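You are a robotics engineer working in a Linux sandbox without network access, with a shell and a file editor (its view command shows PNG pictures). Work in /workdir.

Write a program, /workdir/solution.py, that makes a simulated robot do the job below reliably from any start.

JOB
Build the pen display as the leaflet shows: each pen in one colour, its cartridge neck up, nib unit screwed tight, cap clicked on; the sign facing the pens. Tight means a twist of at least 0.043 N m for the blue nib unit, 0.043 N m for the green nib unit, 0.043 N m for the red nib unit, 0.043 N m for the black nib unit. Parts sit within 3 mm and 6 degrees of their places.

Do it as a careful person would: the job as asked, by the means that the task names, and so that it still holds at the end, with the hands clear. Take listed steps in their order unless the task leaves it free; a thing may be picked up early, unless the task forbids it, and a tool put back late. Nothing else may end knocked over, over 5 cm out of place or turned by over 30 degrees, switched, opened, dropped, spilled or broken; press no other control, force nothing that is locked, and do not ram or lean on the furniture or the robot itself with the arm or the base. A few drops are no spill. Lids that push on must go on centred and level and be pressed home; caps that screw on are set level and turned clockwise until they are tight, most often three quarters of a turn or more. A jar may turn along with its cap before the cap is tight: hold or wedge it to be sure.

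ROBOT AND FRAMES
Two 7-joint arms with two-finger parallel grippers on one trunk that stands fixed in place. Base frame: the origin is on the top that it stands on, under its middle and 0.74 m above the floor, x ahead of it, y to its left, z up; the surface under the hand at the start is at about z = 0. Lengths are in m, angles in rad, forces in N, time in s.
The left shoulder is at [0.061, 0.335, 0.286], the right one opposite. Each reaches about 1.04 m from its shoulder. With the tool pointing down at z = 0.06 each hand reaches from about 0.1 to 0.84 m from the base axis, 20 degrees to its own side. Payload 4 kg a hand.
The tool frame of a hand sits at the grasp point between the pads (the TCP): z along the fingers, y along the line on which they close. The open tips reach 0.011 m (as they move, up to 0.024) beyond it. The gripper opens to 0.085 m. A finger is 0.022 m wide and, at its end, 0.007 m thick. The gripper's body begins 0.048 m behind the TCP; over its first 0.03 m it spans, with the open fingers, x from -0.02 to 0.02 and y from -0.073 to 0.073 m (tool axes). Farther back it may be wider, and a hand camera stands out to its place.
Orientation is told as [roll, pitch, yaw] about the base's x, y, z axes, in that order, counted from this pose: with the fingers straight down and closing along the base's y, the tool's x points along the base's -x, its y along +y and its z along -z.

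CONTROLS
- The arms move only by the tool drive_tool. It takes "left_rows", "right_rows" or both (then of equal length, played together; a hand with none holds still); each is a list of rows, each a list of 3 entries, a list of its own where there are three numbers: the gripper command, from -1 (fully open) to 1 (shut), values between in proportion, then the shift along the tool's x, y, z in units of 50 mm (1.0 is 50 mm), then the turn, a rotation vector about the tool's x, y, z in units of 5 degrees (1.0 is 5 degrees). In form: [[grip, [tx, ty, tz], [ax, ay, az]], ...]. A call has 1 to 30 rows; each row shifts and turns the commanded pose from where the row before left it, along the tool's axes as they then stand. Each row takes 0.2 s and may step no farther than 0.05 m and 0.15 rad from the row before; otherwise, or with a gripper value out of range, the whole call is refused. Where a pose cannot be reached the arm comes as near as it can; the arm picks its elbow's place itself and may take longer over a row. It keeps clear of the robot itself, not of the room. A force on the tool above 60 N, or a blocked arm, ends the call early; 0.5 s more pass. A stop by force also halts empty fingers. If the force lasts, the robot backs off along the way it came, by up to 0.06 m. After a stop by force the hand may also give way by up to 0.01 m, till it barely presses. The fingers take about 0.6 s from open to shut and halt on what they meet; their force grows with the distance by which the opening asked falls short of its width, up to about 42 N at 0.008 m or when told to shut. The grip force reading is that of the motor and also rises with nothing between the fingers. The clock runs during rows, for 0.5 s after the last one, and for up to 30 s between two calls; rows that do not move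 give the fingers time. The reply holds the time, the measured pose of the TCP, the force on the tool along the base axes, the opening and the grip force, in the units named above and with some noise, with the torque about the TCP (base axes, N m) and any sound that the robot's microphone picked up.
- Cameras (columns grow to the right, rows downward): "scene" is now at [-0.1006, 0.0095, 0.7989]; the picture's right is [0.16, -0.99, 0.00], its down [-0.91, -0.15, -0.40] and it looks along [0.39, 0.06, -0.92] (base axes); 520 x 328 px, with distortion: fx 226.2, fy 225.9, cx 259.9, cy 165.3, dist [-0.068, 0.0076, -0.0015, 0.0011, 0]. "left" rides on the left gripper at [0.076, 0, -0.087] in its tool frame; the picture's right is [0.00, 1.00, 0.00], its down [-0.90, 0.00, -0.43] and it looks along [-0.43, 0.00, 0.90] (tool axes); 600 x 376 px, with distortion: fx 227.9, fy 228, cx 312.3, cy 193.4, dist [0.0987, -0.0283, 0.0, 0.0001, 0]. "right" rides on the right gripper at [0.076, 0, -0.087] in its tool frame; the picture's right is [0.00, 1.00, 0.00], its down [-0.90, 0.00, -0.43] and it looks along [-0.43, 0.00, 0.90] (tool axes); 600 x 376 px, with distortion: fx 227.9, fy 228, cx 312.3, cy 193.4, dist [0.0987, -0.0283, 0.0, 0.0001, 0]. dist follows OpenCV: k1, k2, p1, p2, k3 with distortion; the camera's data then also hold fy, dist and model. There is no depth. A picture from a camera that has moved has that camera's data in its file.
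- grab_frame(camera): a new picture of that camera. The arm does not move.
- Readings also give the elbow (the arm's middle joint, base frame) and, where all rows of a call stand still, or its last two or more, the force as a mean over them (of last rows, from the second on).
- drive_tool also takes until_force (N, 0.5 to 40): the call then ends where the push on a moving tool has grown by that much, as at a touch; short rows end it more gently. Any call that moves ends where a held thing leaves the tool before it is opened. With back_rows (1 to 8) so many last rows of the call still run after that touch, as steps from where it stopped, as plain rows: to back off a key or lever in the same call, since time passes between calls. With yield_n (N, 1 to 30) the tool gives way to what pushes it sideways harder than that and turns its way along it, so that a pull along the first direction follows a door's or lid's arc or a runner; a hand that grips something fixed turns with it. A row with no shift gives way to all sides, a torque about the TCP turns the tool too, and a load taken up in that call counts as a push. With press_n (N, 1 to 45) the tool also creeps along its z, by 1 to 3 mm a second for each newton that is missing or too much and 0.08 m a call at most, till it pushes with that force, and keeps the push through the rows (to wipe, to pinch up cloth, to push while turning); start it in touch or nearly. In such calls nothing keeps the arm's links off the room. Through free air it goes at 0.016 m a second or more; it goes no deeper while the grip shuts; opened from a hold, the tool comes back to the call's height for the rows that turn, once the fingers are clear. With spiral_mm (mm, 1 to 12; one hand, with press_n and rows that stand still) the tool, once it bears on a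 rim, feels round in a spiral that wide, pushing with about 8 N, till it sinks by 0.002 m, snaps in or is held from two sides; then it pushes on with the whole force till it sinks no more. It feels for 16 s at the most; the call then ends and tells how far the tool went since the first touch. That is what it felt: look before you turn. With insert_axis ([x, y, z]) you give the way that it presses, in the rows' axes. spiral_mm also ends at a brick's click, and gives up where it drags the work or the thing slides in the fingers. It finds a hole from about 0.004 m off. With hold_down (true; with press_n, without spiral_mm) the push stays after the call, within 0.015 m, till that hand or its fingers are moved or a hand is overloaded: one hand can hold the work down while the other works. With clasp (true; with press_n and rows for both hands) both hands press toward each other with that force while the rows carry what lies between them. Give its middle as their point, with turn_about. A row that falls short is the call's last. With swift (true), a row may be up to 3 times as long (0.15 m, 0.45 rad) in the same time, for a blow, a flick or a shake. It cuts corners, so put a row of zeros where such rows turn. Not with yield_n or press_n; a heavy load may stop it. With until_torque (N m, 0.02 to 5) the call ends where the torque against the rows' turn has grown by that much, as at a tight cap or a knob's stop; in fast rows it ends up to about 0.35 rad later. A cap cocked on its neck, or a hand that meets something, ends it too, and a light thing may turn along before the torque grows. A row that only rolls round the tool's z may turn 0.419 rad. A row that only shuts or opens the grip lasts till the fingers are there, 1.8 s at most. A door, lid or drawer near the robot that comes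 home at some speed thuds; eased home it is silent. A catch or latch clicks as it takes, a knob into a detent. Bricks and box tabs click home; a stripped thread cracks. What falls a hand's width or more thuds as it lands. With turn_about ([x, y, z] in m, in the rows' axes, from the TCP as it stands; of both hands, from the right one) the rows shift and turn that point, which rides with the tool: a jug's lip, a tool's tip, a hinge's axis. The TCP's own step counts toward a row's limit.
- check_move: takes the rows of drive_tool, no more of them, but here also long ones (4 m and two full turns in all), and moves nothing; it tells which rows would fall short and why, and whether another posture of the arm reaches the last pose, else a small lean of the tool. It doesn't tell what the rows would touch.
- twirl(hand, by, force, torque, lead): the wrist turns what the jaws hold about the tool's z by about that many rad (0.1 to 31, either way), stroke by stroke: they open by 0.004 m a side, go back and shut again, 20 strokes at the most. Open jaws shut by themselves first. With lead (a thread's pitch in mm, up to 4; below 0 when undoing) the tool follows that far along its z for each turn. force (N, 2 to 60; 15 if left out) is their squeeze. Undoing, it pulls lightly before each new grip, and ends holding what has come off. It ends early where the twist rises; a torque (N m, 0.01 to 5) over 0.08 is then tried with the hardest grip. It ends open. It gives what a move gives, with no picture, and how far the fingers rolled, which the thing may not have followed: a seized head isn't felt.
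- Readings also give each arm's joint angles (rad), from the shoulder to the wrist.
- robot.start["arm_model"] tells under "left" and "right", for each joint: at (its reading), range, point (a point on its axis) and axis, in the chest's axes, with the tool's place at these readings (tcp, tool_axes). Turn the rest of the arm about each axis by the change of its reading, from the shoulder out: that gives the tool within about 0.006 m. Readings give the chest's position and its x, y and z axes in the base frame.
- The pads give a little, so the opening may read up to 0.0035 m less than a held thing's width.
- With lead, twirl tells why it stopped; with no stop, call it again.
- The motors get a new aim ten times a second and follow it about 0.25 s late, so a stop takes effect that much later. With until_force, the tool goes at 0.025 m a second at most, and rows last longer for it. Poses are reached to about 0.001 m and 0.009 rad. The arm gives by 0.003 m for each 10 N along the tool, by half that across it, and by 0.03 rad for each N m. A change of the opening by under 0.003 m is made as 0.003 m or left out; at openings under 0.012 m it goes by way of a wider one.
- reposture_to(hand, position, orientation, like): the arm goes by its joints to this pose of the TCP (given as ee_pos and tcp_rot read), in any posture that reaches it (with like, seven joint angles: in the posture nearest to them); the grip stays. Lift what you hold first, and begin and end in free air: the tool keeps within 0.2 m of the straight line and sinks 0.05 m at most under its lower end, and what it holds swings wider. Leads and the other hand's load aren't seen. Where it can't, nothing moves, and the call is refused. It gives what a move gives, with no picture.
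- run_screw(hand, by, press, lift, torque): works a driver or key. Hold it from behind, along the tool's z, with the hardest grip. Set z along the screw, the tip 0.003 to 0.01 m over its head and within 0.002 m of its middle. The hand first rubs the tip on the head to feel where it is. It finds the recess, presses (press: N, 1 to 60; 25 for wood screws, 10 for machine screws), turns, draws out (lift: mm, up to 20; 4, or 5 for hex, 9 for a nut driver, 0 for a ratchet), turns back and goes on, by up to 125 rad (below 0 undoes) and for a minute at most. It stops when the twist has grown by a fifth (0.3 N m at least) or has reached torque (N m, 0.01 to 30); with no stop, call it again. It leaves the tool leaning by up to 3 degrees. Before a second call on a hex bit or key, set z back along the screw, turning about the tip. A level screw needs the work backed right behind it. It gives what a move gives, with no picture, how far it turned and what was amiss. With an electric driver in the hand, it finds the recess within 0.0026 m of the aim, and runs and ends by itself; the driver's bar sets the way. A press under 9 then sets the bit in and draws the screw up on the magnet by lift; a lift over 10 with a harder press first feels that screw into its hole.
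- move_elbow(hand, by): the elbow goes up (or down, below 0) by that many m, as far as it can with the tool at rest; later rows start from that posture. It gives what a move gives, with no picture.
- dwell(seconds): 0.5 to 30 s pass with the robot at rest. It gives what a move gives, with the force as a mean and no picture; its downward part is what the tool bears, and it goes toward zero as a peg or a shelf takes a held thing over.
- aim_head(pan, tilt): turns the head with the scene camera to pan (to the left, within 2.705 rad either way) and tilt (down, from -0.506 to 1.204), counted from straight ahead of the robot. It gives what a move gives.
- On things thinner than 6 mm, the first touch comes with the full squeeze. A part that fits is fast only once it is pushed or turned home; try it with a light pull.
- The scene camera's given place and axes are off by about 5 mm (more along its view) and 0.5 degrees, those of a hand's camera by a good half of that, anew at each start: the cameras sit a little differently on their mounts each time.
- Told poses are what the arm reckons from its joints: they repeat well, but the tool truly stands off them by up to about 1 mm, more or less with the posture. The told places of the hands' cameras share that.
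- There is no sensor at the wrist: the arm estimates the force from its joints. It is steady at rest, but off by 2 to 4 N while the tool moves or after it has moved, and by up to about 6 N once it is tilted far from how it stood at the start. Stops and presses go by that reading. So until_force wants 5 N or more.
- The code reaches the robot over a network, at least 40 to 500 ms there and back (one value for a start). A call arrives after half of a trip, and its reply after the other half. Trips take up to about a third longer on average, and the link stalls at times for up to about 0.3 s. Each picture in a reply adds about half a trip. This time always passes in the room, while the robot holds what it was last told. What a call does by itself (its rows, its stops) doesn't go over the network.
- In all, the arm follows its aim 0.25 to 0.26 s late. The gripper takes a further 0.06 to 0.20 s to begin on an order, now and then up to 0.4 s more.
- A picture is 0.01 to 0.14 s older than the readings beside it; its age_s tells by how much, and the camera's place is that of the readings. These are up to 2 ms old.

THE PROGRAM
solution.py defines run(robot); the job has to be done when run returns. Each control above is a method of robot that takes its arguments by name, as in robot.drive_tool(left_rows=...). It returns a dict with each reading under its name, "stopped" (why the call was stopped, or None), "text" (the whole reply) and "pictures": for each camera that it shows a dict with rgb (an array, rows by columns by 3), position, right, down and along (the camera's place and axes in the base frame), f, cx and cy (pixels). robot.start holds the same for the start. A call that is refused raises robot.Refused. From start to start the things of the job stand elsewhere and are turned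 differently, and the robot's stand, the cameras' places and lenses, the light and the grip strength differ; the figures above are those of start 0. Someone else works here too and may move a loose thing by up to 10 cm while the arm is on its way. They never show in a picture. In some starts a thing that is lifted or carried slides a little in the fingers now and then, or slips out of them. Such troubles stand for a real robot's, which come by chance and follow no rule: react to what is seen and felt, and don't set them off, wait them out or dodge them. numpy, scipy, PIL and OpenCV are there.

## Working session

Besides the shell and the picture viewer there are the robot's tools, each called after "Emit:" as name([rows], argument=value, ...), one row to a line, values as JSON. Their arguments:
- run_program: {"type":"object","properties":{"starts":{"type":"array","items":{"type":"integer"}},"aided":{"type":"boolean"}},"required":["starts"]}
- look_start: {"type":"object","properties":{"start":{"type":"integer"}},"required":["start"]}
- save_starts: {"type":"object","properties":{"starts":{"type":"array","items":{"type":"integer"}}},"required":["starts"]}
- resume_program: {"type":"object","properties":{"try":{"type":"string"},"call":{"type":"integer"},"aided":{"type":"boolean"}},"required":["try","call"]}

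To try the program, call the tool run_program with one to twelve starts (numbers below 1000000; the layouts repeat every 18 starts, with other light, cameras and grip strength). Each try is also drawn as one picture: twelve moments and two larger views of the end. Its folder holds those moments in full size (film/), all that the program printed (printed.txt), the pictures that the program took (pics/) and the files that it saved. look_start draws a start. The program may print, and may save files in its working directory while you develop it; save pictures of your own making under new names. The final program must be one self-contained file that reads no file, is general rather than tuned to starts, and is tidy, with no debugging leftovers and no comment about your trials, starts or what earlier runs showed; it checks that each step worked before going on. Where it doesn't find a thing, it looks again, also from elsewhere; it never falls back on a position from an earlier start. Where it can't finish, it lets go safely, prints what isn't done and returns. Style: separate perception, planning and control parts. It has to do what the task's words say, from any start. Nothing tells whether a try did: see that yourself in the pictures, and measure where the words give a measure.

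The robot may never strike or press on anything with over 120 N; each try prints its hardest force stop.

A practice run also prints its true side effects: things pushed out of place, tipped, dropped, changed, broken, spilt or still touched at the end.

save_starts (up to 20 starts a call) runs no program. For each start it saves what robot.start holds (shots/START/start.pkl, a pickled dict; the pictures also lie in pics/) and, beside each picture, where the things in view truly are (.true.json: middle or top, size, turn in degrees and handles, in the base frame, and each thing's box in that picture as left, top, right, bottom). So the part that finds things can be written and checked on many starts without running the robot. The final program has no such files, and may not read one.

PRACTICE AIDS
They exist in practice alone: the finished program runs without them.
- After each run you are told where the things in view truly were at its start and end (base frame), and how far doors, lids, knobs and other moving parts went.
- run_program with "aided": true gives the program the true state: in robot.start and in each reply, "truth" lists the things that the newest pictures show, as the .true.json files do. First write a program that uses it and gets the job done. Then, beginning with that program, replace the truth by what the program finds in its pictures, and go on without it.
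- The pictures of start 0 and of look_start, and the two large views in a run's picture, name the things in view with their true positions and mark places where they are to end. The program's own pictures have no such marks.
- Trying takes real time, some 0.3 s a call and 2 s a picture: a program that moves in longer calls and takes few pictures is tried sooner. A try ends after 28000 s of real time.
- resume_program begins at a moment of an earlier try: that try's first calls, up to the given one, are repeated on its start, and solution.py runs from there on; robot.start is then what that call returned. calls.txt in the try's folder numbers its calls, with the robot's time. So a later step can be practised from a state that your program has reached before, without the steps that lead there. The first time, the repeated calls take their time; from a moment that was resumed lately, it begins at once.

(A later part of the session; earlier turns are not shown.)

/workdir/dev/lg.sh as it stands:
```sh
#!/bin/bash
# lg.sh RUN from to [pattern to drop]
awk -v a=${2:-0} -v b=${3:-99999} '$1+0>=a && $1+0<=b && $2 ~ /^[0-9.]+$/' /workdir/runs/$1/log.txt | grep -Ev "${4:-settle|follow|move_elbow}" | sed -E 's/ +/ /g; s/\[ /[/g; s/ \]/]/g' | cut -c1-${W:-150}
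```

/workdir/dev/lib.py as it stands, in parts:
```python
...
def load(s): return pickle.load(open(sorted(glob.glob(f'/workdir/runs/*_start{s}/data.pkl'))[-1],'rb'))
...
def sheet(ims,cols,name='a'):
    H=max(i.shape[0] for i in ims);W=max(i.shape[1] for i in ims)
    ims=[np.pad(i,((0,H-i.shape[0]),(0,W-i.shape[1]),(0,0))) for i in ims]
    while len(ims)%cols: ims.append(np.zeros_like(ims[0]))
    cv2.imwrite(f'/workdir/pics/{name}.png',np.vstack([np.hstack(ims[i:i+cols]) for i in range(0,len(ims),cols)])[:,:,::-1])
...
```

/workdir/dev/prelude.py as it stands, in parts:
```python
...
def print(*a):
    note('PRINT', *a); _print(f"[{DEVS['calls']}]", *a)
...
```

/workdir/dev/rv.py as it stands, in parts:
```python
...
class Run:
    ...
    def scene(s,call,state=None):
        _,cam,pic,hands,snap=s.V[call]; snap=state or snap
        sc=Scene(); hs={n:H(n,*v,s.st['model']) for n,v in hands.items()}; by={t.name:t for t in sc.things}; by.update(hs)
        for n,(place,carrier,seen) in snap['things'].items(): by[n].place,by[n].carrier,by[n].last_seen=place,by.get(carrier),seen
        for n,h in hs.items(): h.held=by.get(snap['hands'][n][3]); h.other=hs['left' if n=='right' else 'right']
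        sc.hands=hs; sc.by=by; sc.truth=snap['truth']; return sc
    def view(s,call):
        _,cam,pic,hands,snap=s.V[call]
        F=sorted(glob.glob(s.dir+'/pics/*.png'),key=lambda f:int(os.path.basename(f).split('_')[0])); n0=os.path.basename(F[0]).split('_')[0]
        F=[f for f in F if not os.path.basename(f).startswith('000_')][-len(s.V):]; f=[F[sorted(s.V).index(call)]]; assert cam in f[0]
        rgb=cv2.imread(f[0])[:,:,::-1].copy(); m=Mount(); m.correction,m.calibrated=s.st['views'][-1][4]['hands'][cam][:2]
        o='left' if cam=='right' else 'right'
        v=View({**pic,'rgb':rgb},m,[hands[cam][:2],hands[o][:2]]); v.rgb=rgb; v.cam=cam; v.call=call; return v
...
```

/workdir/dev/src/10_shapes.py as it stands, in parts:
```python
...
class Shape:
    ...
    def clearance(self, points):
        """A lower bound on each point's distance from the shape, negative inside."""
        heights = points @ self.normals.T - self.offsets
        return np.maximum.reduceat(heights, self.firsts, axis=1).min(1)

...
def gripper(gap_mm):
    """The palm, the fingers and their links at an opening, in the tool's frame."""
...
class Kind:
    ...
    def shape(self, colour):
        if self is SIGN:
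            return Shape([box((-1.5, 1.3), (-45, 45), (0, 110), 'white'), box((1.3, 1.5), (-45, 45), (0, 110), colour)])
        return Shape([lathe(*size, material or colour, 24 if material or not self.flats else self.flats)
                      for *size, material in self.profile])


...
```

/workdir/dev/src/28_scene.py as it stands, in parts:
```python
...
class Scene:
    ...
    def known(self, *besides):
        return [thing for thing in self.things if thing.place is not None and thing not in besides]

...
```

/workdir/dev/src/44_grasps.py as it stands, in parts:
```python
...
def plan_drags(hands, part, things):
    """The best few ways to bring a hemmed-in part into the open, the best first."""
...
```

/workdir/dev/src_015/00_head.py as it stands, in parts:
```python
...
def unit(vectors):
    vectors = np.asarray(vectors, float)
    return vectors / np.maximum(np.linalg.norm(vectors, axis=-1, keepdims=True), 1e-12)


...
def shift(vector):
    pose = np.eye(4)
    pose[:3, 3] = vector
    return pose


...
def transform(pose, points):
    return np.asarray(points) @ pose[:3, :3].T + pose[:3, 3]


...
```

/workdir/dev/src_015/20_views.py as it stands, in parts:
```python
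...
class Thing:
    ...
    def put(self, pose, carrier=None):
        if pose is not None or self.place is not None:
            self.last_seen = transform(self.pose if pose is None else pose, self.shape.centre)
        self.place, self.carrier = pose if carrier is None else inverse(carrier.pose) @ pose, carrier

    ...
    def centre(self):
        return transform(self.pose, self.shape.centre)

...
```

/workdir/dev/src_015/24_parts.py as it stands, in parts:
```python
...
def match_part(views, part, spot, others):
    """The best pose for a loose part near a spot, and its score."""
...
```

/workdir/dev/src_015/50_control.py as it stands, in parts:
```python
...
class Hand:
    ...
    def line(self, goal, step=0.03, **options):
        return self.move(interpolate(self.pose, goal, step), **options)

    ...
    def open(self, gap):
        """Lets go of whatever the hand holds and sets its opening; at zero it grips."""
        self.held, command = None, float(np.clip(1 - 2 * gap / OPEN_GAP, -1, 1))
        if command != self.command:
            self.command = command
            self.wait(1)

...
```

View /workdir/pics/a.png

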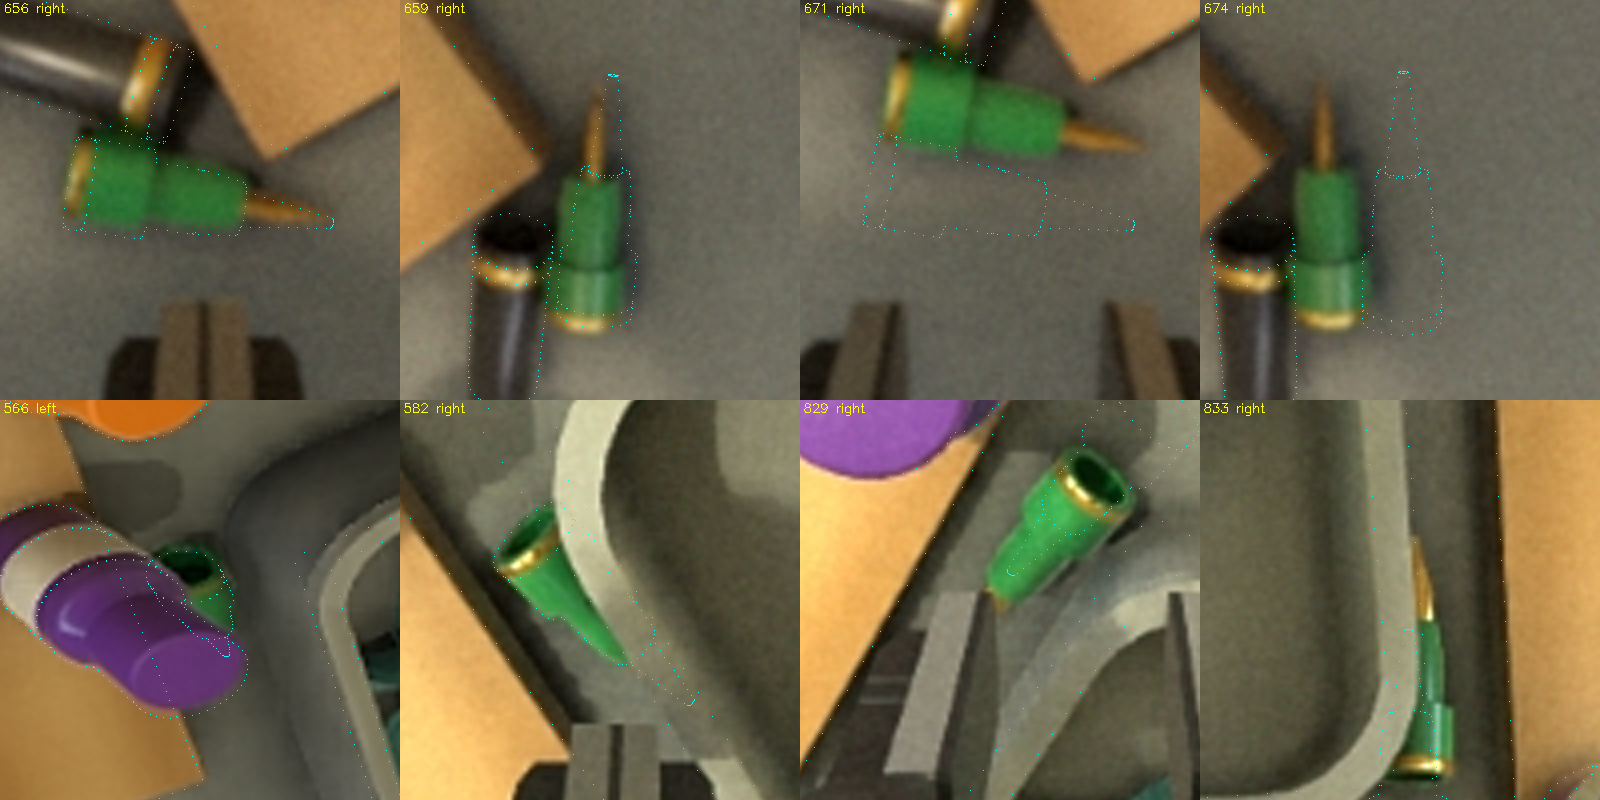

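```bash
cd /workdir && export OMP_NUM_THREADS=1 OPENBLAS_NUM_THREADS=1; cat dev/g4.py dev/g5.py; python - <<'E'
import json,glob
for s in (5,9):
    fs=glob.glob(f'/workdir/shots/{s}/pics/*scene*.true.json')
    if fs: print([(t['name'],t.get('centre'),t.get('yaw')) for t in json.load(open(fs[0])) if 'pen ' not in t['name'] and 'ink' not in t['name'] and 'nib' not in t['name']] if isinstance(json.load(open(fs[0])),list) else json.load(open(fs[0])).keys())
E
```

```text
exec(open('/workdir/dev/lib.py').read())
from multiprocessing import Pool
class Fake:
    def __init__(s,st,name):
        s.name=name; s.side=1 if name=='left' else -1
        s.arm=Arm(st['arm_model'][name],np.array(st['chest position']))
        s.joints=np.array(st[name+'_joint angles']); s.pose=rdpose(st,name); s.gap=0.03; s.held=None; s.pose=pose_along([.27,s.side*.56,.36],-Z,heading(s.side*30*DEG))
        s.home=pose_along([.33,s.side*.3,.36],-Z,X)
        s.parking=pose_along([.27,s.side*.56,.36],-Z,heading(180*DEG-s.side*20*DEG))
    def go(s,poses):
        s.joints=s.arm.follow(s.joints,poses)[-1]; s.pose=poses[-1]
def scene(s):
    P=pickle.load(open(f'/workdir/dev/scene{s}.pkl','rb')); sc=Scene()
    for t in sc.things:
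        if t.name in P: t.put(P[t.name])
    return sc
def job(s):
    st=load(s)['start']; sc=scene(s); H=[Fake(st,n) for n in('left','right')]; H[0].other,H[1].other=H[1],H[0]
    L=[]
    for p in sc.parts:
        t0=time.time(); G=plan_grasps(H,p,sc.seat(p),sc.known(p)); dt=time.time()-t0
        tilt=angle_between(axis(p.pose),Z)/DEG
        if not G: m=f'{p.name} NONE {p.centre*1000} tilt {tilt:.0f} ({dt:.0f}s)'
        else:
            g=G[0]; pl=inverse(g.grip.tool); top=upright_in_hand(pl); useful=top or takeover(p.kind,pl,g.grip.width) is not None
            m=f'{p.name} c{g.cost:.1f} {g.hand.name[0]} {"top" if top else "side"} {"" if useful else "USELESS"} room {g.room*1000:.1f} lean {angle_between(axis(g.tool),-Z)/DEG:.0f} ({dt:.0f}s)'
        if (not G or g.room<1.5*MM) and tilt>60:
            t0=time.time(); D=(plan_drags(H,p,sc.known(p))+[None])[0]
            m+=f' | drag {D and (D.hand.name[0],round(angle_between(axis(D.tool),-Z)/DEG),"roll" if D.rolling else "push",round(float(np.linalg.norm(D.move))*1000),round(float(D.cost),1))} ({time.time()-t0:.0f}s)'
        if not G or g.cost>7 or dt>3 or g.room<1.5*MM: L.append(m)
        p.put(sc.seat(p),sc.stand)
    return f'{s}: '+'\n    '.join(L)
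if __name__=='__main__':
  with Pool(2) as p:
    for r in p.imap(job,[int(a) for a in sys.argv[1:]] or STARTS): print(r)
exec(open('/workdir/dev/g4.py').read().split("if __name__")[0])
def top(sc,c=None,S=1.0,W=400,H=400,extra=()):
    c=origin(sc.board.pose) if c is None else c
    im=np.full((H,W,3),150,np.uint8)
    def px(P): return np.round(np.c_[W/2-(P[:,1]-c[1])*1000*S,H/2-(P[:,0]-c[0])*1000*S]*16).astype(np.int32)
    L=[]
    for t in sc.known():
        if t.shape in(MAST,LEAFLET): continue
        for pc in (t.shape.pieces[:1] if t.shape is TRAY else t.shape.pieces):
            P=transform(t.pose,pc.corners); col=np.array(COLOURS[pc.material])*(0.7 if t.shape is TRAY or (t.shape is BOARD and P[:,2].max()>.02) else 1)
            L.append((P[:,2].max(),P,col))
    for z,P,col in sorted(L,key=lambda x:x[0]):
        cv2.fillConvexPoly(im,cv2.convexHull(px(P)),tuple(map(int,col)),cv2.LINE_AA,4)
    for P,col in extra: cv2.polylines(im,[cv2.convexHull(px(P))],True,col,1,cv2.LINE_AA,4)
    return im
if __name__=='__main__':
    sheet([label(top(scene(s),S=.9,W=370,H=330),s) for s in range(18)],5)
dict_keys(['time_s', 'things'])
dict_keys(['time_s', 'things'])
```

```bash
cd /workdir && export OMP_NUM_THREADS=1 OPENBLAS_NUM_THREADS=1; python dev/g4.py 2>&1 | cut -c1-150; python dev/g5.py; python - <<'E'
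import json,glob,pickle
names={}
for f in glob.glob('/workdir/shots/*/pics/*.true.json'):
    for t in json.load(open(f))['things']:
        n=t['name']
        if not any(k in n for k in ('barrel','cartridge','nib','cap','bottle')): names.setdefault(n,t)
for n,t in names.items(): print(n,{k:v for k,v in t.items() if k not in('name','box')} if 'tray' in n or 'board' in n or 'rack' in n else '')
E
```

```text
0: blue nib unit c7.9 l side  room 2.9 lean 18 (1s)
    black nib unit c11.8 r side  room 0.1 lean 15 (0s) | drag ('r', 12, 'push', 68, 5.8) (2s)
    red cap c11.0 r side USELESS room 2.9 lean 17 (0s)
    black cap c9.7 r side USELESS room 3.6 lean 0 (0s)
1: blue nib unit c13.7 r side USELESS room 2.6 lean 2 (2s)
    black nib unit NONE [ 135.31 -266.14    6.02] tilt 101 (0s) | drag ('l', 0, 'roll', 18, 9.2) (3s)
19: blue nib unit c16.7 r side USELESS room 1.8 lean 10 (1s)
    black nib unit NONE [ 135.6  -265.69    6.63] tilt 102 (0s) | drag ('r', 42, 'push', 48, 8.9) (3s)
2: blue nib unit c13.7 r side  room 0.4 lean 29 (0s) | drag ('r', 0, 'roll', 18, 4.4) (1s)
    green nib unit c10.4 r side  room 1.5 lean 29 (0s)
    red nib unit c8.9 r side  room 1.6 lean 38 (0s)
    red cap c13.0 l side  room 3.4 lean 33 (0s)
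    black cap c9.6 r side USELESS room 3.6 lean 1 (0s)
3: red nib unit c10.4 r side USELESS room 3.0 lean 25 (0s)
    blue cap c11.0 r side  room 0.3 lean 15 (1s) | drag ('r', 0, 'roll', 16, 2.9) (1s)
    black cap c9.6 r side USELESS room 2.9 lean 1 (1s)
4: blue nib unit c8.1 r side  room 1.6 lean 26 (0s)
    red nib unit NONE [ 401.68 -572.09    7.35] tilt 99 (0s) | drag ('r', 0, 'roll', 12, 4.6) (1s)
    black nib unit c11.5 r side USELESS room 3.1 lean 6 (0s)
    green cap c8.4 r side USELESS room 3.5 lean 1 (0s)
    red cap c9.0 r side USELESS room 3.7 lean 1 (0s)
5: green nib unit NONE [ 241.25 -455.3     6.55] tilt 102 (0s) | drag ('r', 12, 'push', 24, 6.0) (2s)
    blue cap c9.4 r side USELESS room 4.0 lean 0 (0s)
    green cap c8.7 r side  room 0.5 lean 15 (1s) | drag ('r', 0, 'roll', 8, 2.7) (1s)
    black cap c11.4 r side USELESS room 2.5 lean 16 (0s)
6: blue nib unit c9.3 r side  room 0.7 lean 12 (0s) | drag ('r', 0, 'push', 12, 2.9) (2s)
    black nib unit NONE [ 300.41 -338.07   18.62] tilt 98 (0s) | drag ('r', 12, 'roll', 12, 4.2) (1s)
    black cap c18.6 l side  room 0.0 lean 15 (0s) | drag ('r', 25, 'push', 68, 6.7) (1s)
7: blue nib unit NONE [ 399.77 -312.44   18.73] tilt 95 (0s) | drag ('r', 20, 'roll', 16, 5.4) (3s)
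    green nib unit c8.4 r side USELESS room 3.5 lean 12 (0s)
    blue cap c8.5 r side USELESS room 3.8 lean 0 (0s)
    black cap c7.0 r side  room 1.0 lean 15 (0s) | drag ('r', 0, 'roll', 8, 2.5) (1s)
8: red nib unit c11.9 r side USELESS room 2.7 lean 11 (1s)
    black nib unit c16.2 l side  room 0.3 lean 18 (0s) | drag ('r', 12, 'push', 32, 7.4) (2s)
    orange ink bottle c9.8 r side USELESS room 2.1 lean 30 (1s)
9: blue nib unit c14.0 l side  room 0.5 lean 18 (0s) | drag ('r', 25, 'roll', 16, 4.7) (1s)
    green nib unit NONE [ 384.8  -288.97    5.46] tilt 101 (0s) | drag ('r', 37, 'push', 96, 16.2) (9s)
    red nib unit c8.3 r side  room 1.5 lean 16 (1s)
    blue cap c9.4 r side  room 0.8 lean 15 (0s) | drag ('r', 12, 'push', 12, 3.7) (1s)
    red cap c13.9 r side USELESS room 1.8 lean 15 (1s)
10: green nib unit c18.2 r side USELESS room 0.3 lean 16 (1s) | drag ('r', 12, 'push', 52, 11.8) (2s)
    red nib unit NONE [ 425.82 -219.1     6.44] tilt 101 (0s) | drag ('r', 0, 'push', 32, 8.1) (6s)
    blue cap c12.4 r side USELESS room 1.5 lean 15 (0s)
11: blue nib unit c9.2 r side  room 0.7 lean 18 (0s) | drag ('r', 12, 'roll', 12, 3.6) (1s)
    green nib unit c19.7 l side  room 0.6 lean 29 (0s) | drag ('r', 25, 'push', 32, 6.5) (1s)
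    red nib unit c18.5 l side  room 1.3 lean 25 (0s) | drag ('r', 25, 'roll', 8, 4.4) (1s)
    black nib unit c8.7 l side  room 3.2 lean 10 (0s)
12: red nib unit c10.1 l side  room 3.3 lean 5 (0s)
13: green nib unit c9.2 r side  room 0.6 lean 18 (0s) | drag ('r', 0, 'roll', 16, 2.8) (1s)
    black nib unit NONE [ 197.69 -471.84    6.35] tilt 99 (0s) | drag ('r', 25, 'roll', 18, 5.8) (1s)
    green cap c19.9 r side USELESS room 0.5 lean 30 (0s) | drag ('r', 12, 'push', 20, 5.0) (1s)
14: black nib unit NONE [ 376.99 -269.      6.1 ] tilt 99 (0s) | drag ('r', 0, 'push', 12, 3.6) (1s)
    red cap c8.2 l side  room 4.0 lean 15 (0s)
15: blue nib unit c11.1 r side  room 0.7 lean 15 (0s) | drag ('r', 0, 'roll', 12, 3.2) (2s)
    green nib unit c15.8 l side  room 0.7 lean 19 (0s) | drag ('r', 25, 'push', 32, 8.3) (2s)
    red nib unit c19.9 l side USELESS room 0.9 lean 11 (0s) | drag ('r', 25, 'push', 20, 7.8) (1s)
    black nib unit c20.9 l side USELESS room 0.7 lean 8 (0s) | drag ('r', 12, 'roll', 16, 5.3) (2s)
    blue cap c12.0 r side  room 0.2 lean 15 (0s) | drag ('r', 12, 'push', 12, 6.1) (2s)
    green cap NONE [ 265.95 -176.46    8.48] tilt 89 (0s) | drag ('r', 12, 'roll', 16, 4.0) (2s)
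    black cap c9.3 r side  room 0.2 lean 14 (1s) | drag ('r', 20, 'roll', 8, 3.8) (1s)
16: blue nib unit c10.6 r side  room 0.2 lean 18 (0s) | drag ('r', 0, 'roll', 16, 3.1) (1s)
    red nib unit c8.6 r side  room 1.1 lean 15 (0s) | drag ('r', 0, 'roll', 16, 3.0) (1s)
    red cap c11.7 r side USELESS room 2.8 lean 16 (1s)
    black cap c7.1 r side  room 1.3 lean 1 (0s) | drag ('r', 12, 'roll', 8, 3.3) (1s)
    orange ink bottle c8.9 r side  room 2.3 lean 30 (2s)
17: green nib unit c21.0 l side USELESS room 1.5 lean 5 (0s) | drag ('r', 12, 'push', 12, 4.2) (1s)
    black nib unit c9.3 r side  room 1.0 lean 15 (0s) | drag ('r', 0, 'push', 12, 3.0) (1s)
    black cap NONE [ 316.61 -276.45    8.59] tilt 89 (0s) | drag ('r', 0, 'roll', 12, 3.4) (2s)
pen stand 
pen sign 
teal t-shirt 
pen leaflet 
```

View /workdir/pics/a.png

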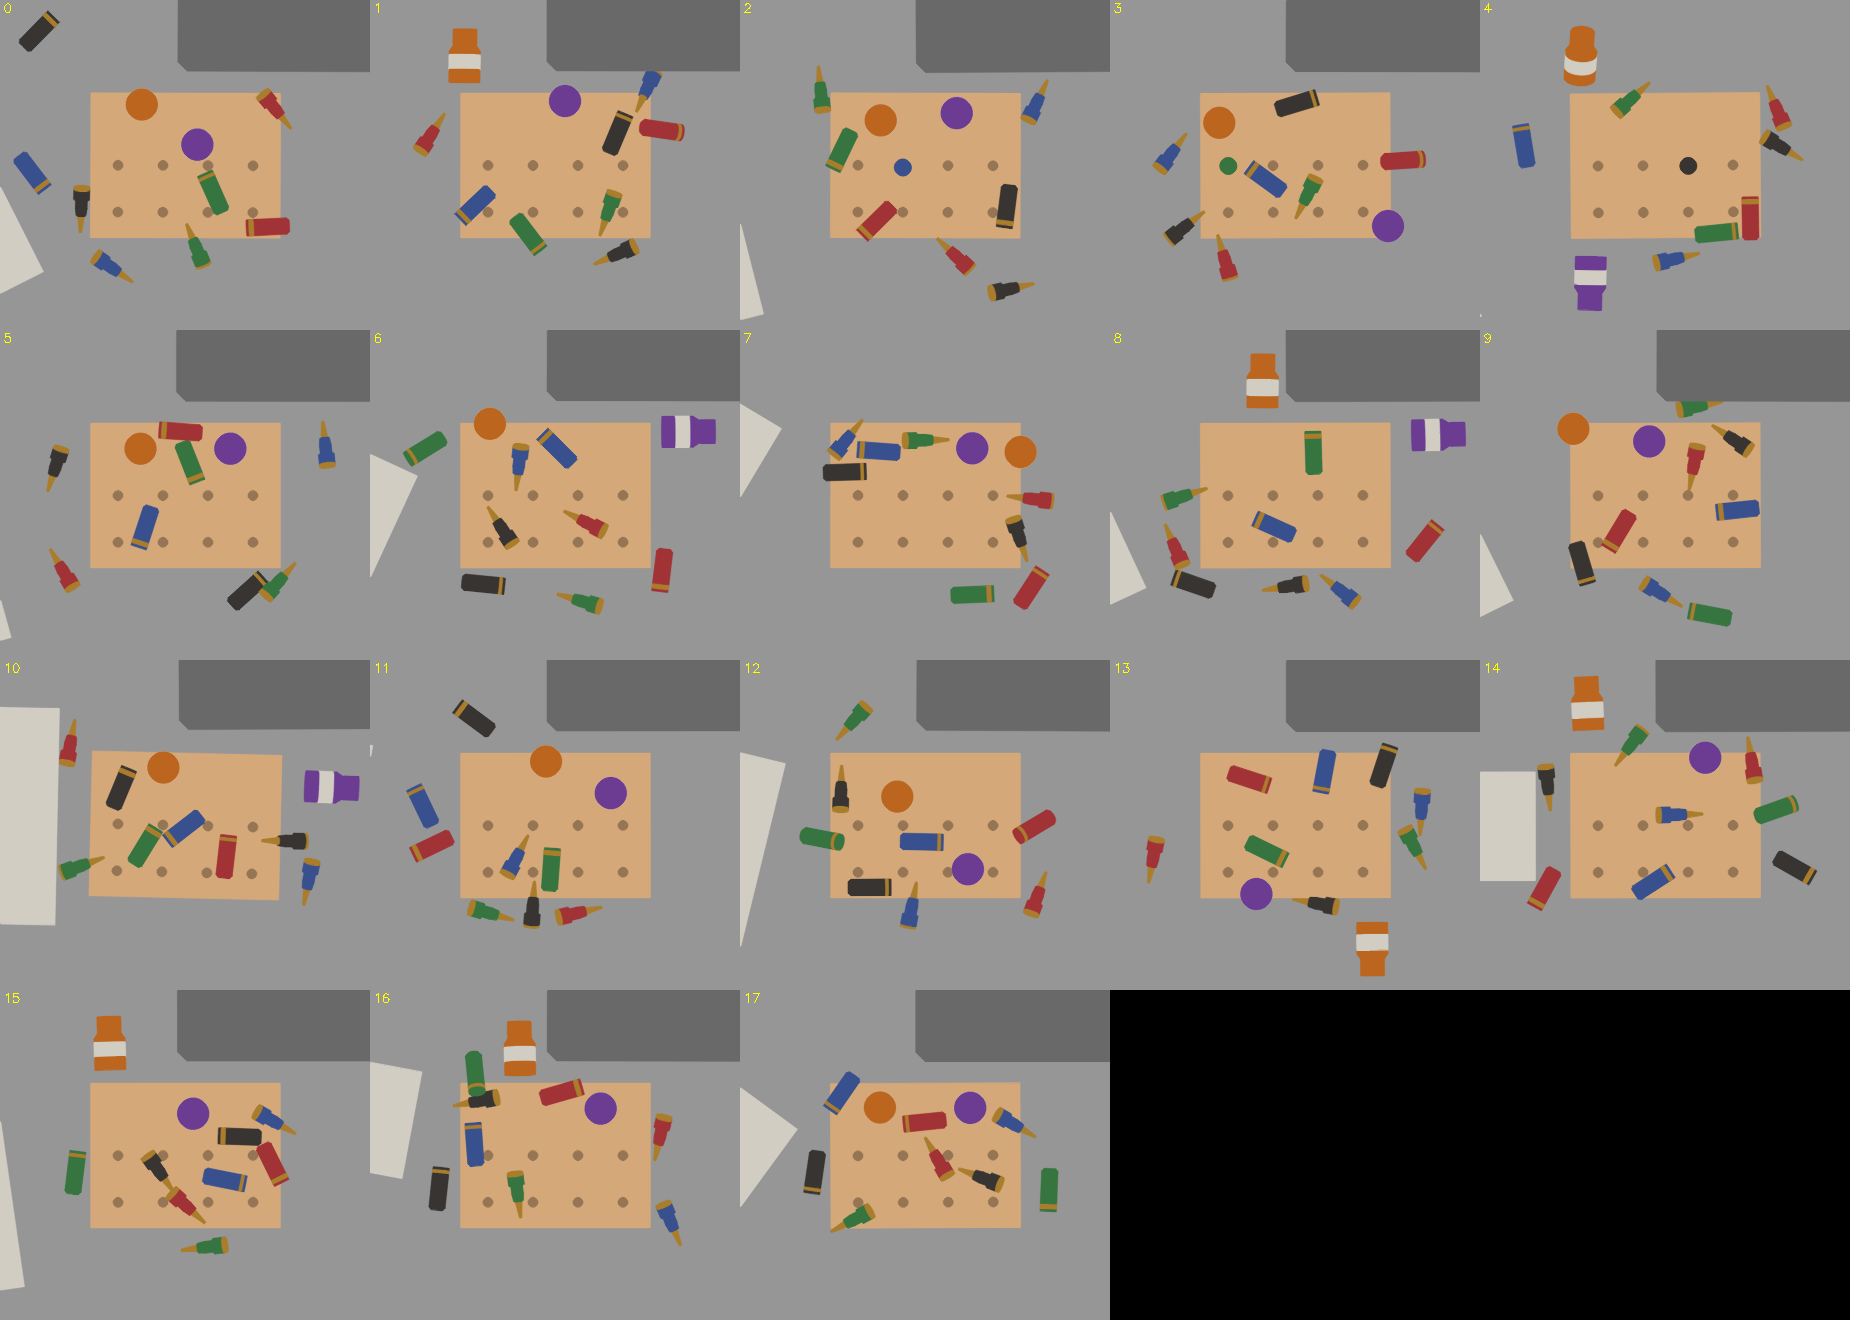

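```bash
cd /workdir && export OMP_NUM_THREADS=1 OPENBLAS_NUM_THREADS=1; python - <<'E'
import re,glob,pickle,numpy as np
np.set_printoptions(suppress=True,precision=0)
KN={'nib unit':'nib unit','cap':'pen cap'}
for d in sorted(glob.glob('runs/016_*'),key=lambda s:int(s.split('start')[1])):
    st=pickle.load(open(d+'/state.pkl','rb')); V=st['views']
    for l in open(d+'/log.txt'):
        m=re.match(r' *(\d+) +\S+ drag (\w+) (nib unit|cap) (\w+) (\w+) (\S+) \[(.*?)\] (\w+) \[(.*?)\]',l)
        if m:
            c=int(m[1]); n=m[2]+' '+KN[m[3]]
            b=[v for v in V if v[0]<=c][-1][4]['truth'].get(n); a=[v for v in V if v[0]>c][:3]; a=a[-1][4]['truth'].get(n) if a else None
            print(d[9:],c,n,'roll' if m[5]=='True' else 'push',m[6],np.array(m[7].split(),float)[:2],m[8],m[9].split()[2],'moved',(np.array(a['centre'])-b['centre'])[:2]*1000 if a and b else None)
E
grep -h " take .*\(nib\|cap\)" runs/016_*/log.txt | awk '{print $(NF-2)}' | sort -n | tr '\n' ' '
```

```text
start2 529 red nib unit push 5.82 [-8. -9.] False -0.54 moved [0. 0.]
start2 546 red nib unit push 7.11 [-8. -9.] False 0.42 moved [0. 0.]
start2 560 red nib unit push 5.87 [-8. -9.] False -1.04 moved [0. 0.]
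start2 581 blue nib unit roll 4.40 [ -8. -16.] True -0.69 moved [-31. 541.]
start2 1020 red pen cap push 4.57 [-14.  15.] False 0.26 moved [105. 327.]
start5 665 green nib unit roll 6.10 [-11. -12.] True 1.91 moved [0. 0.]
start5 681 green nib unit roll 6.07 [-11. -12.] True 2.06 moved [ 0. -1.]
start5 697 green nib unit roll 6.39 [-11. -12.] False 4.66 moved [ 0. -1.]
start5 710 green nib unit roll 5.52 [-10. -12.] False 2.96 moved [0. 0.]
start5 722 green nib unit roll 5.19 [-10. -12.] False 3.79 moved [0. 0.]
start5 734 green nib unit roll 5.49 [-11. -12.] True 2.91 moved [0. 0.]
start5 750 green nib unit push 6.38 [-17. -17.] False -0.09 moved [0. 0.]
start5 787 green nib unit push 5.80 [-17. -17.] False -1.25 moved [0. 0.]
start5 822 green nib unit roll 5.47 [-11. -11.] False 2.72 moved [ 0. -1.]
start5 835 green nib unit push 5.45 [-17. -17.] False -0.14 moved [0. 0.]
start5 870 green nib unit push 5.51 [-17. -16.] False -0.89 moved [0. 0.]
start5 906 green nib unit roll 6.17 [-12. -11.] False 5.46 moved None
start6 536 blue nib unit push 2.41 [-12.   1.] False 0.11 moved [-33. 377.]
start6 614 black nib unit roll 3.21 [  7. -10.] True 2.7 moved [ 12. -16.]
start6 627 black nib unit roll 3.37 [ 5. -7.] True 1.78 moved [ 26. 367.]
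start6 912 black pen cap push 6.91 [ 8. 67.] False -0.45 moved [ 93. 338.]
start9 500 blue nib unit roll 4.50 [-14.   8.] False 4.44 moved [-9.  5.]
start9 512 blue nib unit roll 4.50 [-14.   9.] True 3.51 moved [155. 271.]
start9 591 green nib unit push 15.14 [ 3. 48.] False -0.01 moved [  1. -10.]
start9 630 green nib unit push 18.76 [ 4. 48.] False -0.12 moved [-3. 22.]
start9 678 green nib unit push 11.55 [ 3. 20.] False -0.75 moved [0. 0.]
start9 735 green nib unit push 11.32 [ 3. 20.] False -0.58 moved [0. 0.]
start9 752 green nib unit push 9.82 [ 3. 20.] False 0.07 moved [0. 1.]
start9 769 green nib unit push 11.87 [-1. 32.] False -0.83 moved [0. 1.]
start9 806 green nib unit push 9.26 [ 3. 20.] False -0.32 moved [0. 2.]
start9 823 green nib unit push 10.15 [ 3. 20.] False -0.12 moved [0. 2.]
start10 508 green nib unit push 11.95 [-52.   0.] False 0.35 moved [-26.  -1.]
start10 535 red nib unit push 7.61 [32.  1.] False 0.22 moved [73.  8.]
start10 549 red nib unit push 5.45 [48.  1.] False -0.06 moved [-124.  236.]
start10 840 black pen cap push 2.28 [3. 8.] False -0.17 moved [0. 0.]
start10 856 black pen cap push 2.27 [3. 8.] False -0.54 moved [0. 0.]
start10 872 black pen cap push 2.27 [3. 8.] False 0.21 moved [0. 0.]
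start10 1107 blue pen cap push 5.57 [ 8. -9.] False -0.33 moved [-40.  41.]
start10 1121 blue pen cap push 5.96 [-45.  51.] False -0.33 moved [-49.  48.]
start10 1134 blue pen cap roll 3.31 [6. 5.] True 1.07 moved [ 44. 321.]
start11 385 blue nib unit roll 3.34 [ 7. 14.] True 2.32 moved [-131.  416.]
start11 515 red nib unit roll 3.97 [-8. -2.] False 4.45 moved [-6. -3.]
start11 527 red nib unit roll 4.05 [-8. -2.] True 2.48 moved [ 91. 443.]
start11 693 green nib unit push 5.54 [ 9. 31.] False -0.57 moved [0. 2.]
start11 725 green nib unit push 5.97 [ 9. 31.] False -1.08 moved [1. 1.]
start11 757 green nib unit push 5.40 [ 8. 31.] False 0.3 moved [0. 2.]
start11 789 green nib unit push 5.12 [ 6. 31.] False -0.35 moved [0. 1.]
start11 821 green nib unit push 5.21 [ 5. 32.] False -0.63 moved [0. 1.]
start11 853 green nib unit push 5.49 [ 4. 32.] False 0.3 moved [0. 0.]
start11 885 green nib unit push 5.22 [ 2. 20.] False -1.18 moved [1. 9.]
start11 901 green nib unit push 5.30 [ 3. 20.] False -0.43 moved [1. 9.]
0.36 0.41 0.57 0.79 1.63 1.66 1.67 1.72 1.80 1.90 2.07 2.39 2.41 2.56 2.60 2.61 2.62 2.64 2.88 2.90 2.97 3.02 3.03 3.07 3.11 3.12 3.22 3.26 3.32 3.36 3.42 3.42 3.43 3.50 3.54 3.58 3.60 3.61 3.63 3.67 3.73 3.74 3.82 3.93 3.97 4.00 4.00 4.00 4.00 4.00 4.00 4.00 4.00 4.00 4.00 4.00 4.00 4.00 4.00 
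```

```bash
cd /workdir && export OMP_NUM_THREADS=1 OPENBLAS_NUM_THREADS=1; D='move_elbow|settle|follow|inspect|own|hover|barrel|twirl|=='; W=125 dev/lg.sh 016_start10 830 890 "$D" | cut -c12-; W=125 dev/lg.sh 016_start2 520 700 "$D" | cut -c12-;  W=125 dev/lg.sh 016_start11 685 760 "$D" | cut -c12-; W=125 dev/lg.sh 016_start11 880 1001 "$D" | cut -c12-
```

```text
 found orange ink bottle 0.61 at [390.93 -318.7 39.22] tilt 0 err [-0.07 0.3 -1.78] tt 0
 confirm black cap 0.66 True at [365.54 -272.04 21.56] tilt 91 err [-0.46 -0.04 0.56] tt 90
 drag black cap right False 2.28 [2.66 7.54 -0.] False [-0.74 0.16 -0.17]
 confirm black cap 0.65 True at [365.82 -271.34 21.7] tilt 90 err [-0.18 0.66 0.7] tt 90
 drag black cap right False 2.27 [2.67 7.54 -0.] False [-0.06 -0.72 -0.54]
 confirm black cap 0.66 True at [365.91 -271.06 21.65] tilt 90 err [-0.09 0.94 0.65] tt 90
 drag black cap right False 2.27 [2.64 7.55 -0.] False [-0.18 -0.51 0.21]
 confirm red cap 0.67 True at [294.56 -391. 21.34] tilt 89 err [-0.44 1. 0.34] tt 90
 take red cap right 1.30 3.42 0.30 34.00
 shut 18.00 18.00 [-0.17 0.41 0.26]
 confirm red nib unit 0.61 True at [188.25 -430.48 11.22] tilt 85 err [0.25 -0.48 1.22] tt 85
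 drag red nib unit right False 5.82 [-8.13 -8.83 -0.] False [-0.02 -0.5 -0.54]
 confirm red nib unit 0.58 True at [187.71 -431.06 10.09] tilt 88 err [-0.29 -1.06 0.09] tt 85
 drag red nib unit right False 7.11 [-8.04 -8.91 -0.] False [0.24 0.48 0.42]
 confirm red nib unit 0.66 True at [187.92 -430.91 11.06] tilt 86 err [-0.08 -0.91 1.06] tt 85
 drag red nib unit right False 5.87 [-8.02 -8.93 -0.] False [1.3 0.21 -1.04]
 confirm red nib unit 0.59 True at [187.79 -431.1 9.78] tilt 88 err [-0.21 -1.1 -0.22] tt 85
 PRINT Setback: the red nib unit called for another approach.
 confirm blue nib unit 0.68 True at [358.48 -525.17 5.64] tilt 99 err [-0.52 -0.17 -0.36] tt 99
 drag blue nib unit right True 4.40 [-7.6 -16.32 -0.] True [-0.28 0.17 -0.69]
 confirm blue nib unit 0.65 True at [355.64 -542.6 8.52] tilt 89 err [0.64 -0.6 2.52] tt 98
 take blue nib unit right 3.71 3.67 2.97 28.20
 shut 16.80 17.20 [0.05 0.45 -0.04]
 handover blue nib unit 0.44 d[7.68 0.21 4.39] r[-0.07 -3.08 0.87]
 shut 7.60 12.40 [0.58 -0.77 -0.61]
 PRINT Setback: the left hand did not get hold of the blue nib unit.
 handover blue nib unit 0.41 d[-2.63 -0.95 2.7] r[0. -8.41 1.11]
 shut 12.00 12.40 [0.25 0.5 -0.06]
 lowered blue nib unit [0. 0. 0.] [0.14 -0.54 7.21]
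 confirm red nib unit 0.71 True at [188.98 -430.02 11.05] tilt 84 err [0.98 -0.02 1.05] tt 85
 PRINT Setback: the red nib unit called for another approach.
 confirm red nib unit 0.54 True at [187.55 -430.94 9.94] tilt 89 err [-0.45 -0.94 -0.06] tt 85
 take red nib unit right 11.66 0.57 4.42 28.20
 confirm green nib unit 0.66 True at [235.46 -328.6 6.34] tilt 100 err [-1.54 0.4 0.34] tt 99
 drag green nib unit right False 5.54 [8.51 30.85 -0.] False [-0.44 -0.13 -0.57]
 confirm green nib unit 0.30 True at [242.9 -306.67 26.23] tilt 0 err [5.9 20.33 20.23] tt 99
 take green nib unit right 2.25 4.00 1.00 26.40
 shut 0.00 12.40 [-0.09 -0.22 -0.81]
 PRINT Setback: the fingers did not close on the green nib unit.
 confirm green nib unit 0.69 True at [236.09 -327.3 6.27] tilt 101 err [-0.91 -0.3 0.27] tt 99
 drag green nib unit right False 5.97 [9.29 30.62 -0.] False [0.29 -0.03 -1.08]
 confirm green nib unit 0.32 True at [242.38 -306.44 26.83] tilt 1 err [4.38 19.56 20.83] tt 98
 take green nib unit right 2.05 4.00 1.00 26.40
 shut 0.00 12.40 [1.11 0.03 0.63]
 PRINT Setback: the fingers did not close on the green nib unit.
 confirm green nib unit 0.62 True at [236.53 -325.73 5.81] tilt 101 err [-1.47 0.27 -0.19] tt 99
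 drag green nib unit right False 5.40 [8. 30.98 -0.] False [0.34 0.21 0.3]
 drag green nib unit right False 5.22 [2.43 19.85 -0.] False [-0.26 -0.2 -1.18]
 confirm green nib unit 0.56 True at [237.25 -321.89 5.81] tilt 101 err [-0.75 0.11 -0.19] tt 99
 drag green nib unit right False 5.30 [2.66 19.82 -0.] False [-0.22 -0.08 -0.43]
 confirm green nib unit 0.60 True at [238.22 -313.19 6.32] tilt 103 err [-0.78 -0.19 0.32] tt 99
 PRINT Setback: the green nib unit called for another approach.
 confirm green nib unit 0.68 True at [238.08 -312.27 6.5] tilt 100 err [-0.92 0.73 0.5] tt 99
 take green nib unit left 13.82 1.67 4.93 33.20
 shut 15.10 17.20 [0.14 -0.19 -0.64]
 ! left drive_tool stopped in row 3 (left hand): the held thing left the tool; the commanded pose is now the measu
 PRINT Setback: the green nib unit slipped out of the fingers.
 ! right drive_tool ["ached as far as the arm can: row 8 (row 8: the arm would meet the robot's body; short by 0.0
 found green nib unit 0.70 at [217.98 -320.35 6.47] tilt 98 err [-2.02 -0.35 0.47] tt 98
 confirm green nib unit 0.68 True at [218.57 -318.81 6.98] tilt 100 err [-1.43 1.19 0.98] tt 98
 take green nib unit left 10.91 1.72 2.00 33.20
 shut 16.70 17.20 [0.03 0.13 0.89]
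 handover green nib unit 0.57 d[-1.58 -0.46 2.27] r[0.01 -0.98 -0.94]
 shut 12.40 12.40 [0.11 0.62 0.2]
 lowered green nib unit [0. 0. 0.] [1.15 -0.26 7.78]
 PRINT Not done: blue nib unit, green nib unit, red nib unit, black nib unit, blue cap, green cap, red cap, black 
 real 2531.53 cpu 117.45
```

```bash
cd /workdir && export OMP_NUM_THREADS=1 OPENBLAS_NUM_THREADS=1; python - <<'E'
exec(open('/workdir/dev/rv.py').read().split("if __name__")[0])
def side(S,p,d,sc=5):
    a=unit(d.move); ims=[]
    for u,w in ((a,Z),(a,np.cross(Z,a))):
        im=np.full((360,520,3),220,np.uint8)
        def px(P): P=(P-p.centre*[1,1,0])*1000*sc; return np.round(np.c_[260+P@u,(340 if w is Z else 180)-P@w]).astype(np.int32)
        if w is Z: cv2.line(im,(0,340),(520,340),(0,0,0))
        for t in S.known():
            if t.clearance(p.centre[None])[0]<0.03:
                for pc in t.shape.pieces: cv2.polylines(im,[cv2.convexHull(px(transform(t.pose,pc.corners)))],True,(0,120,0) if t is p else (150,150,150),1)
        for T,c in ((d.tool,(0,0,255)),(shift(d.stroke)@d.tool,(255,0,0))):
            for pc in gripper(0).pieces[:4]: cv2.polylines(im,[cv2.convexHull(px(transform(T,pc.corners)))],True,c,1)
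        ims.append(im)
    return np.vstack(ims)
out=[]
for n,c,name in (('10',840,'black cap'),('2',529,'red nib unit'),('11',725,'green nib unit'),('5',787,'green nib unit')):
    r=Run('016_start'+n); k=max(k for k in r.V if k<c); S=r.scene(k); p=S.by[name]
    p.put(match_part([r.view(j) for j in sorted(r.V) if j<=k][-2:],p,p.centre,S.known(p))[0])
    d=plan_drags(list(S.hands.values()),p,S.known(p))[0]; print(d.cost,d.rolling,d.move*1000,d.stroke*1000); out.append(side(S,p,d))
sheet(out,4)
E
```

```text
2.278173411387891 False [-2.66 -7.54  0.  ] [ -3.99 -11.32   0.  ]
5.837015925184452 False [-8.11 -8.85 -0.  ] [-10.81 -11.8   -0.  ]
5.850982139517198 False [ 9.28 30.62 -0.  ] [10.44 34.45 -0.  ]
5.801311276333312 False [-16.83 -17.11  -0.  ] [-19.64 -19.96  -0.  ]
```

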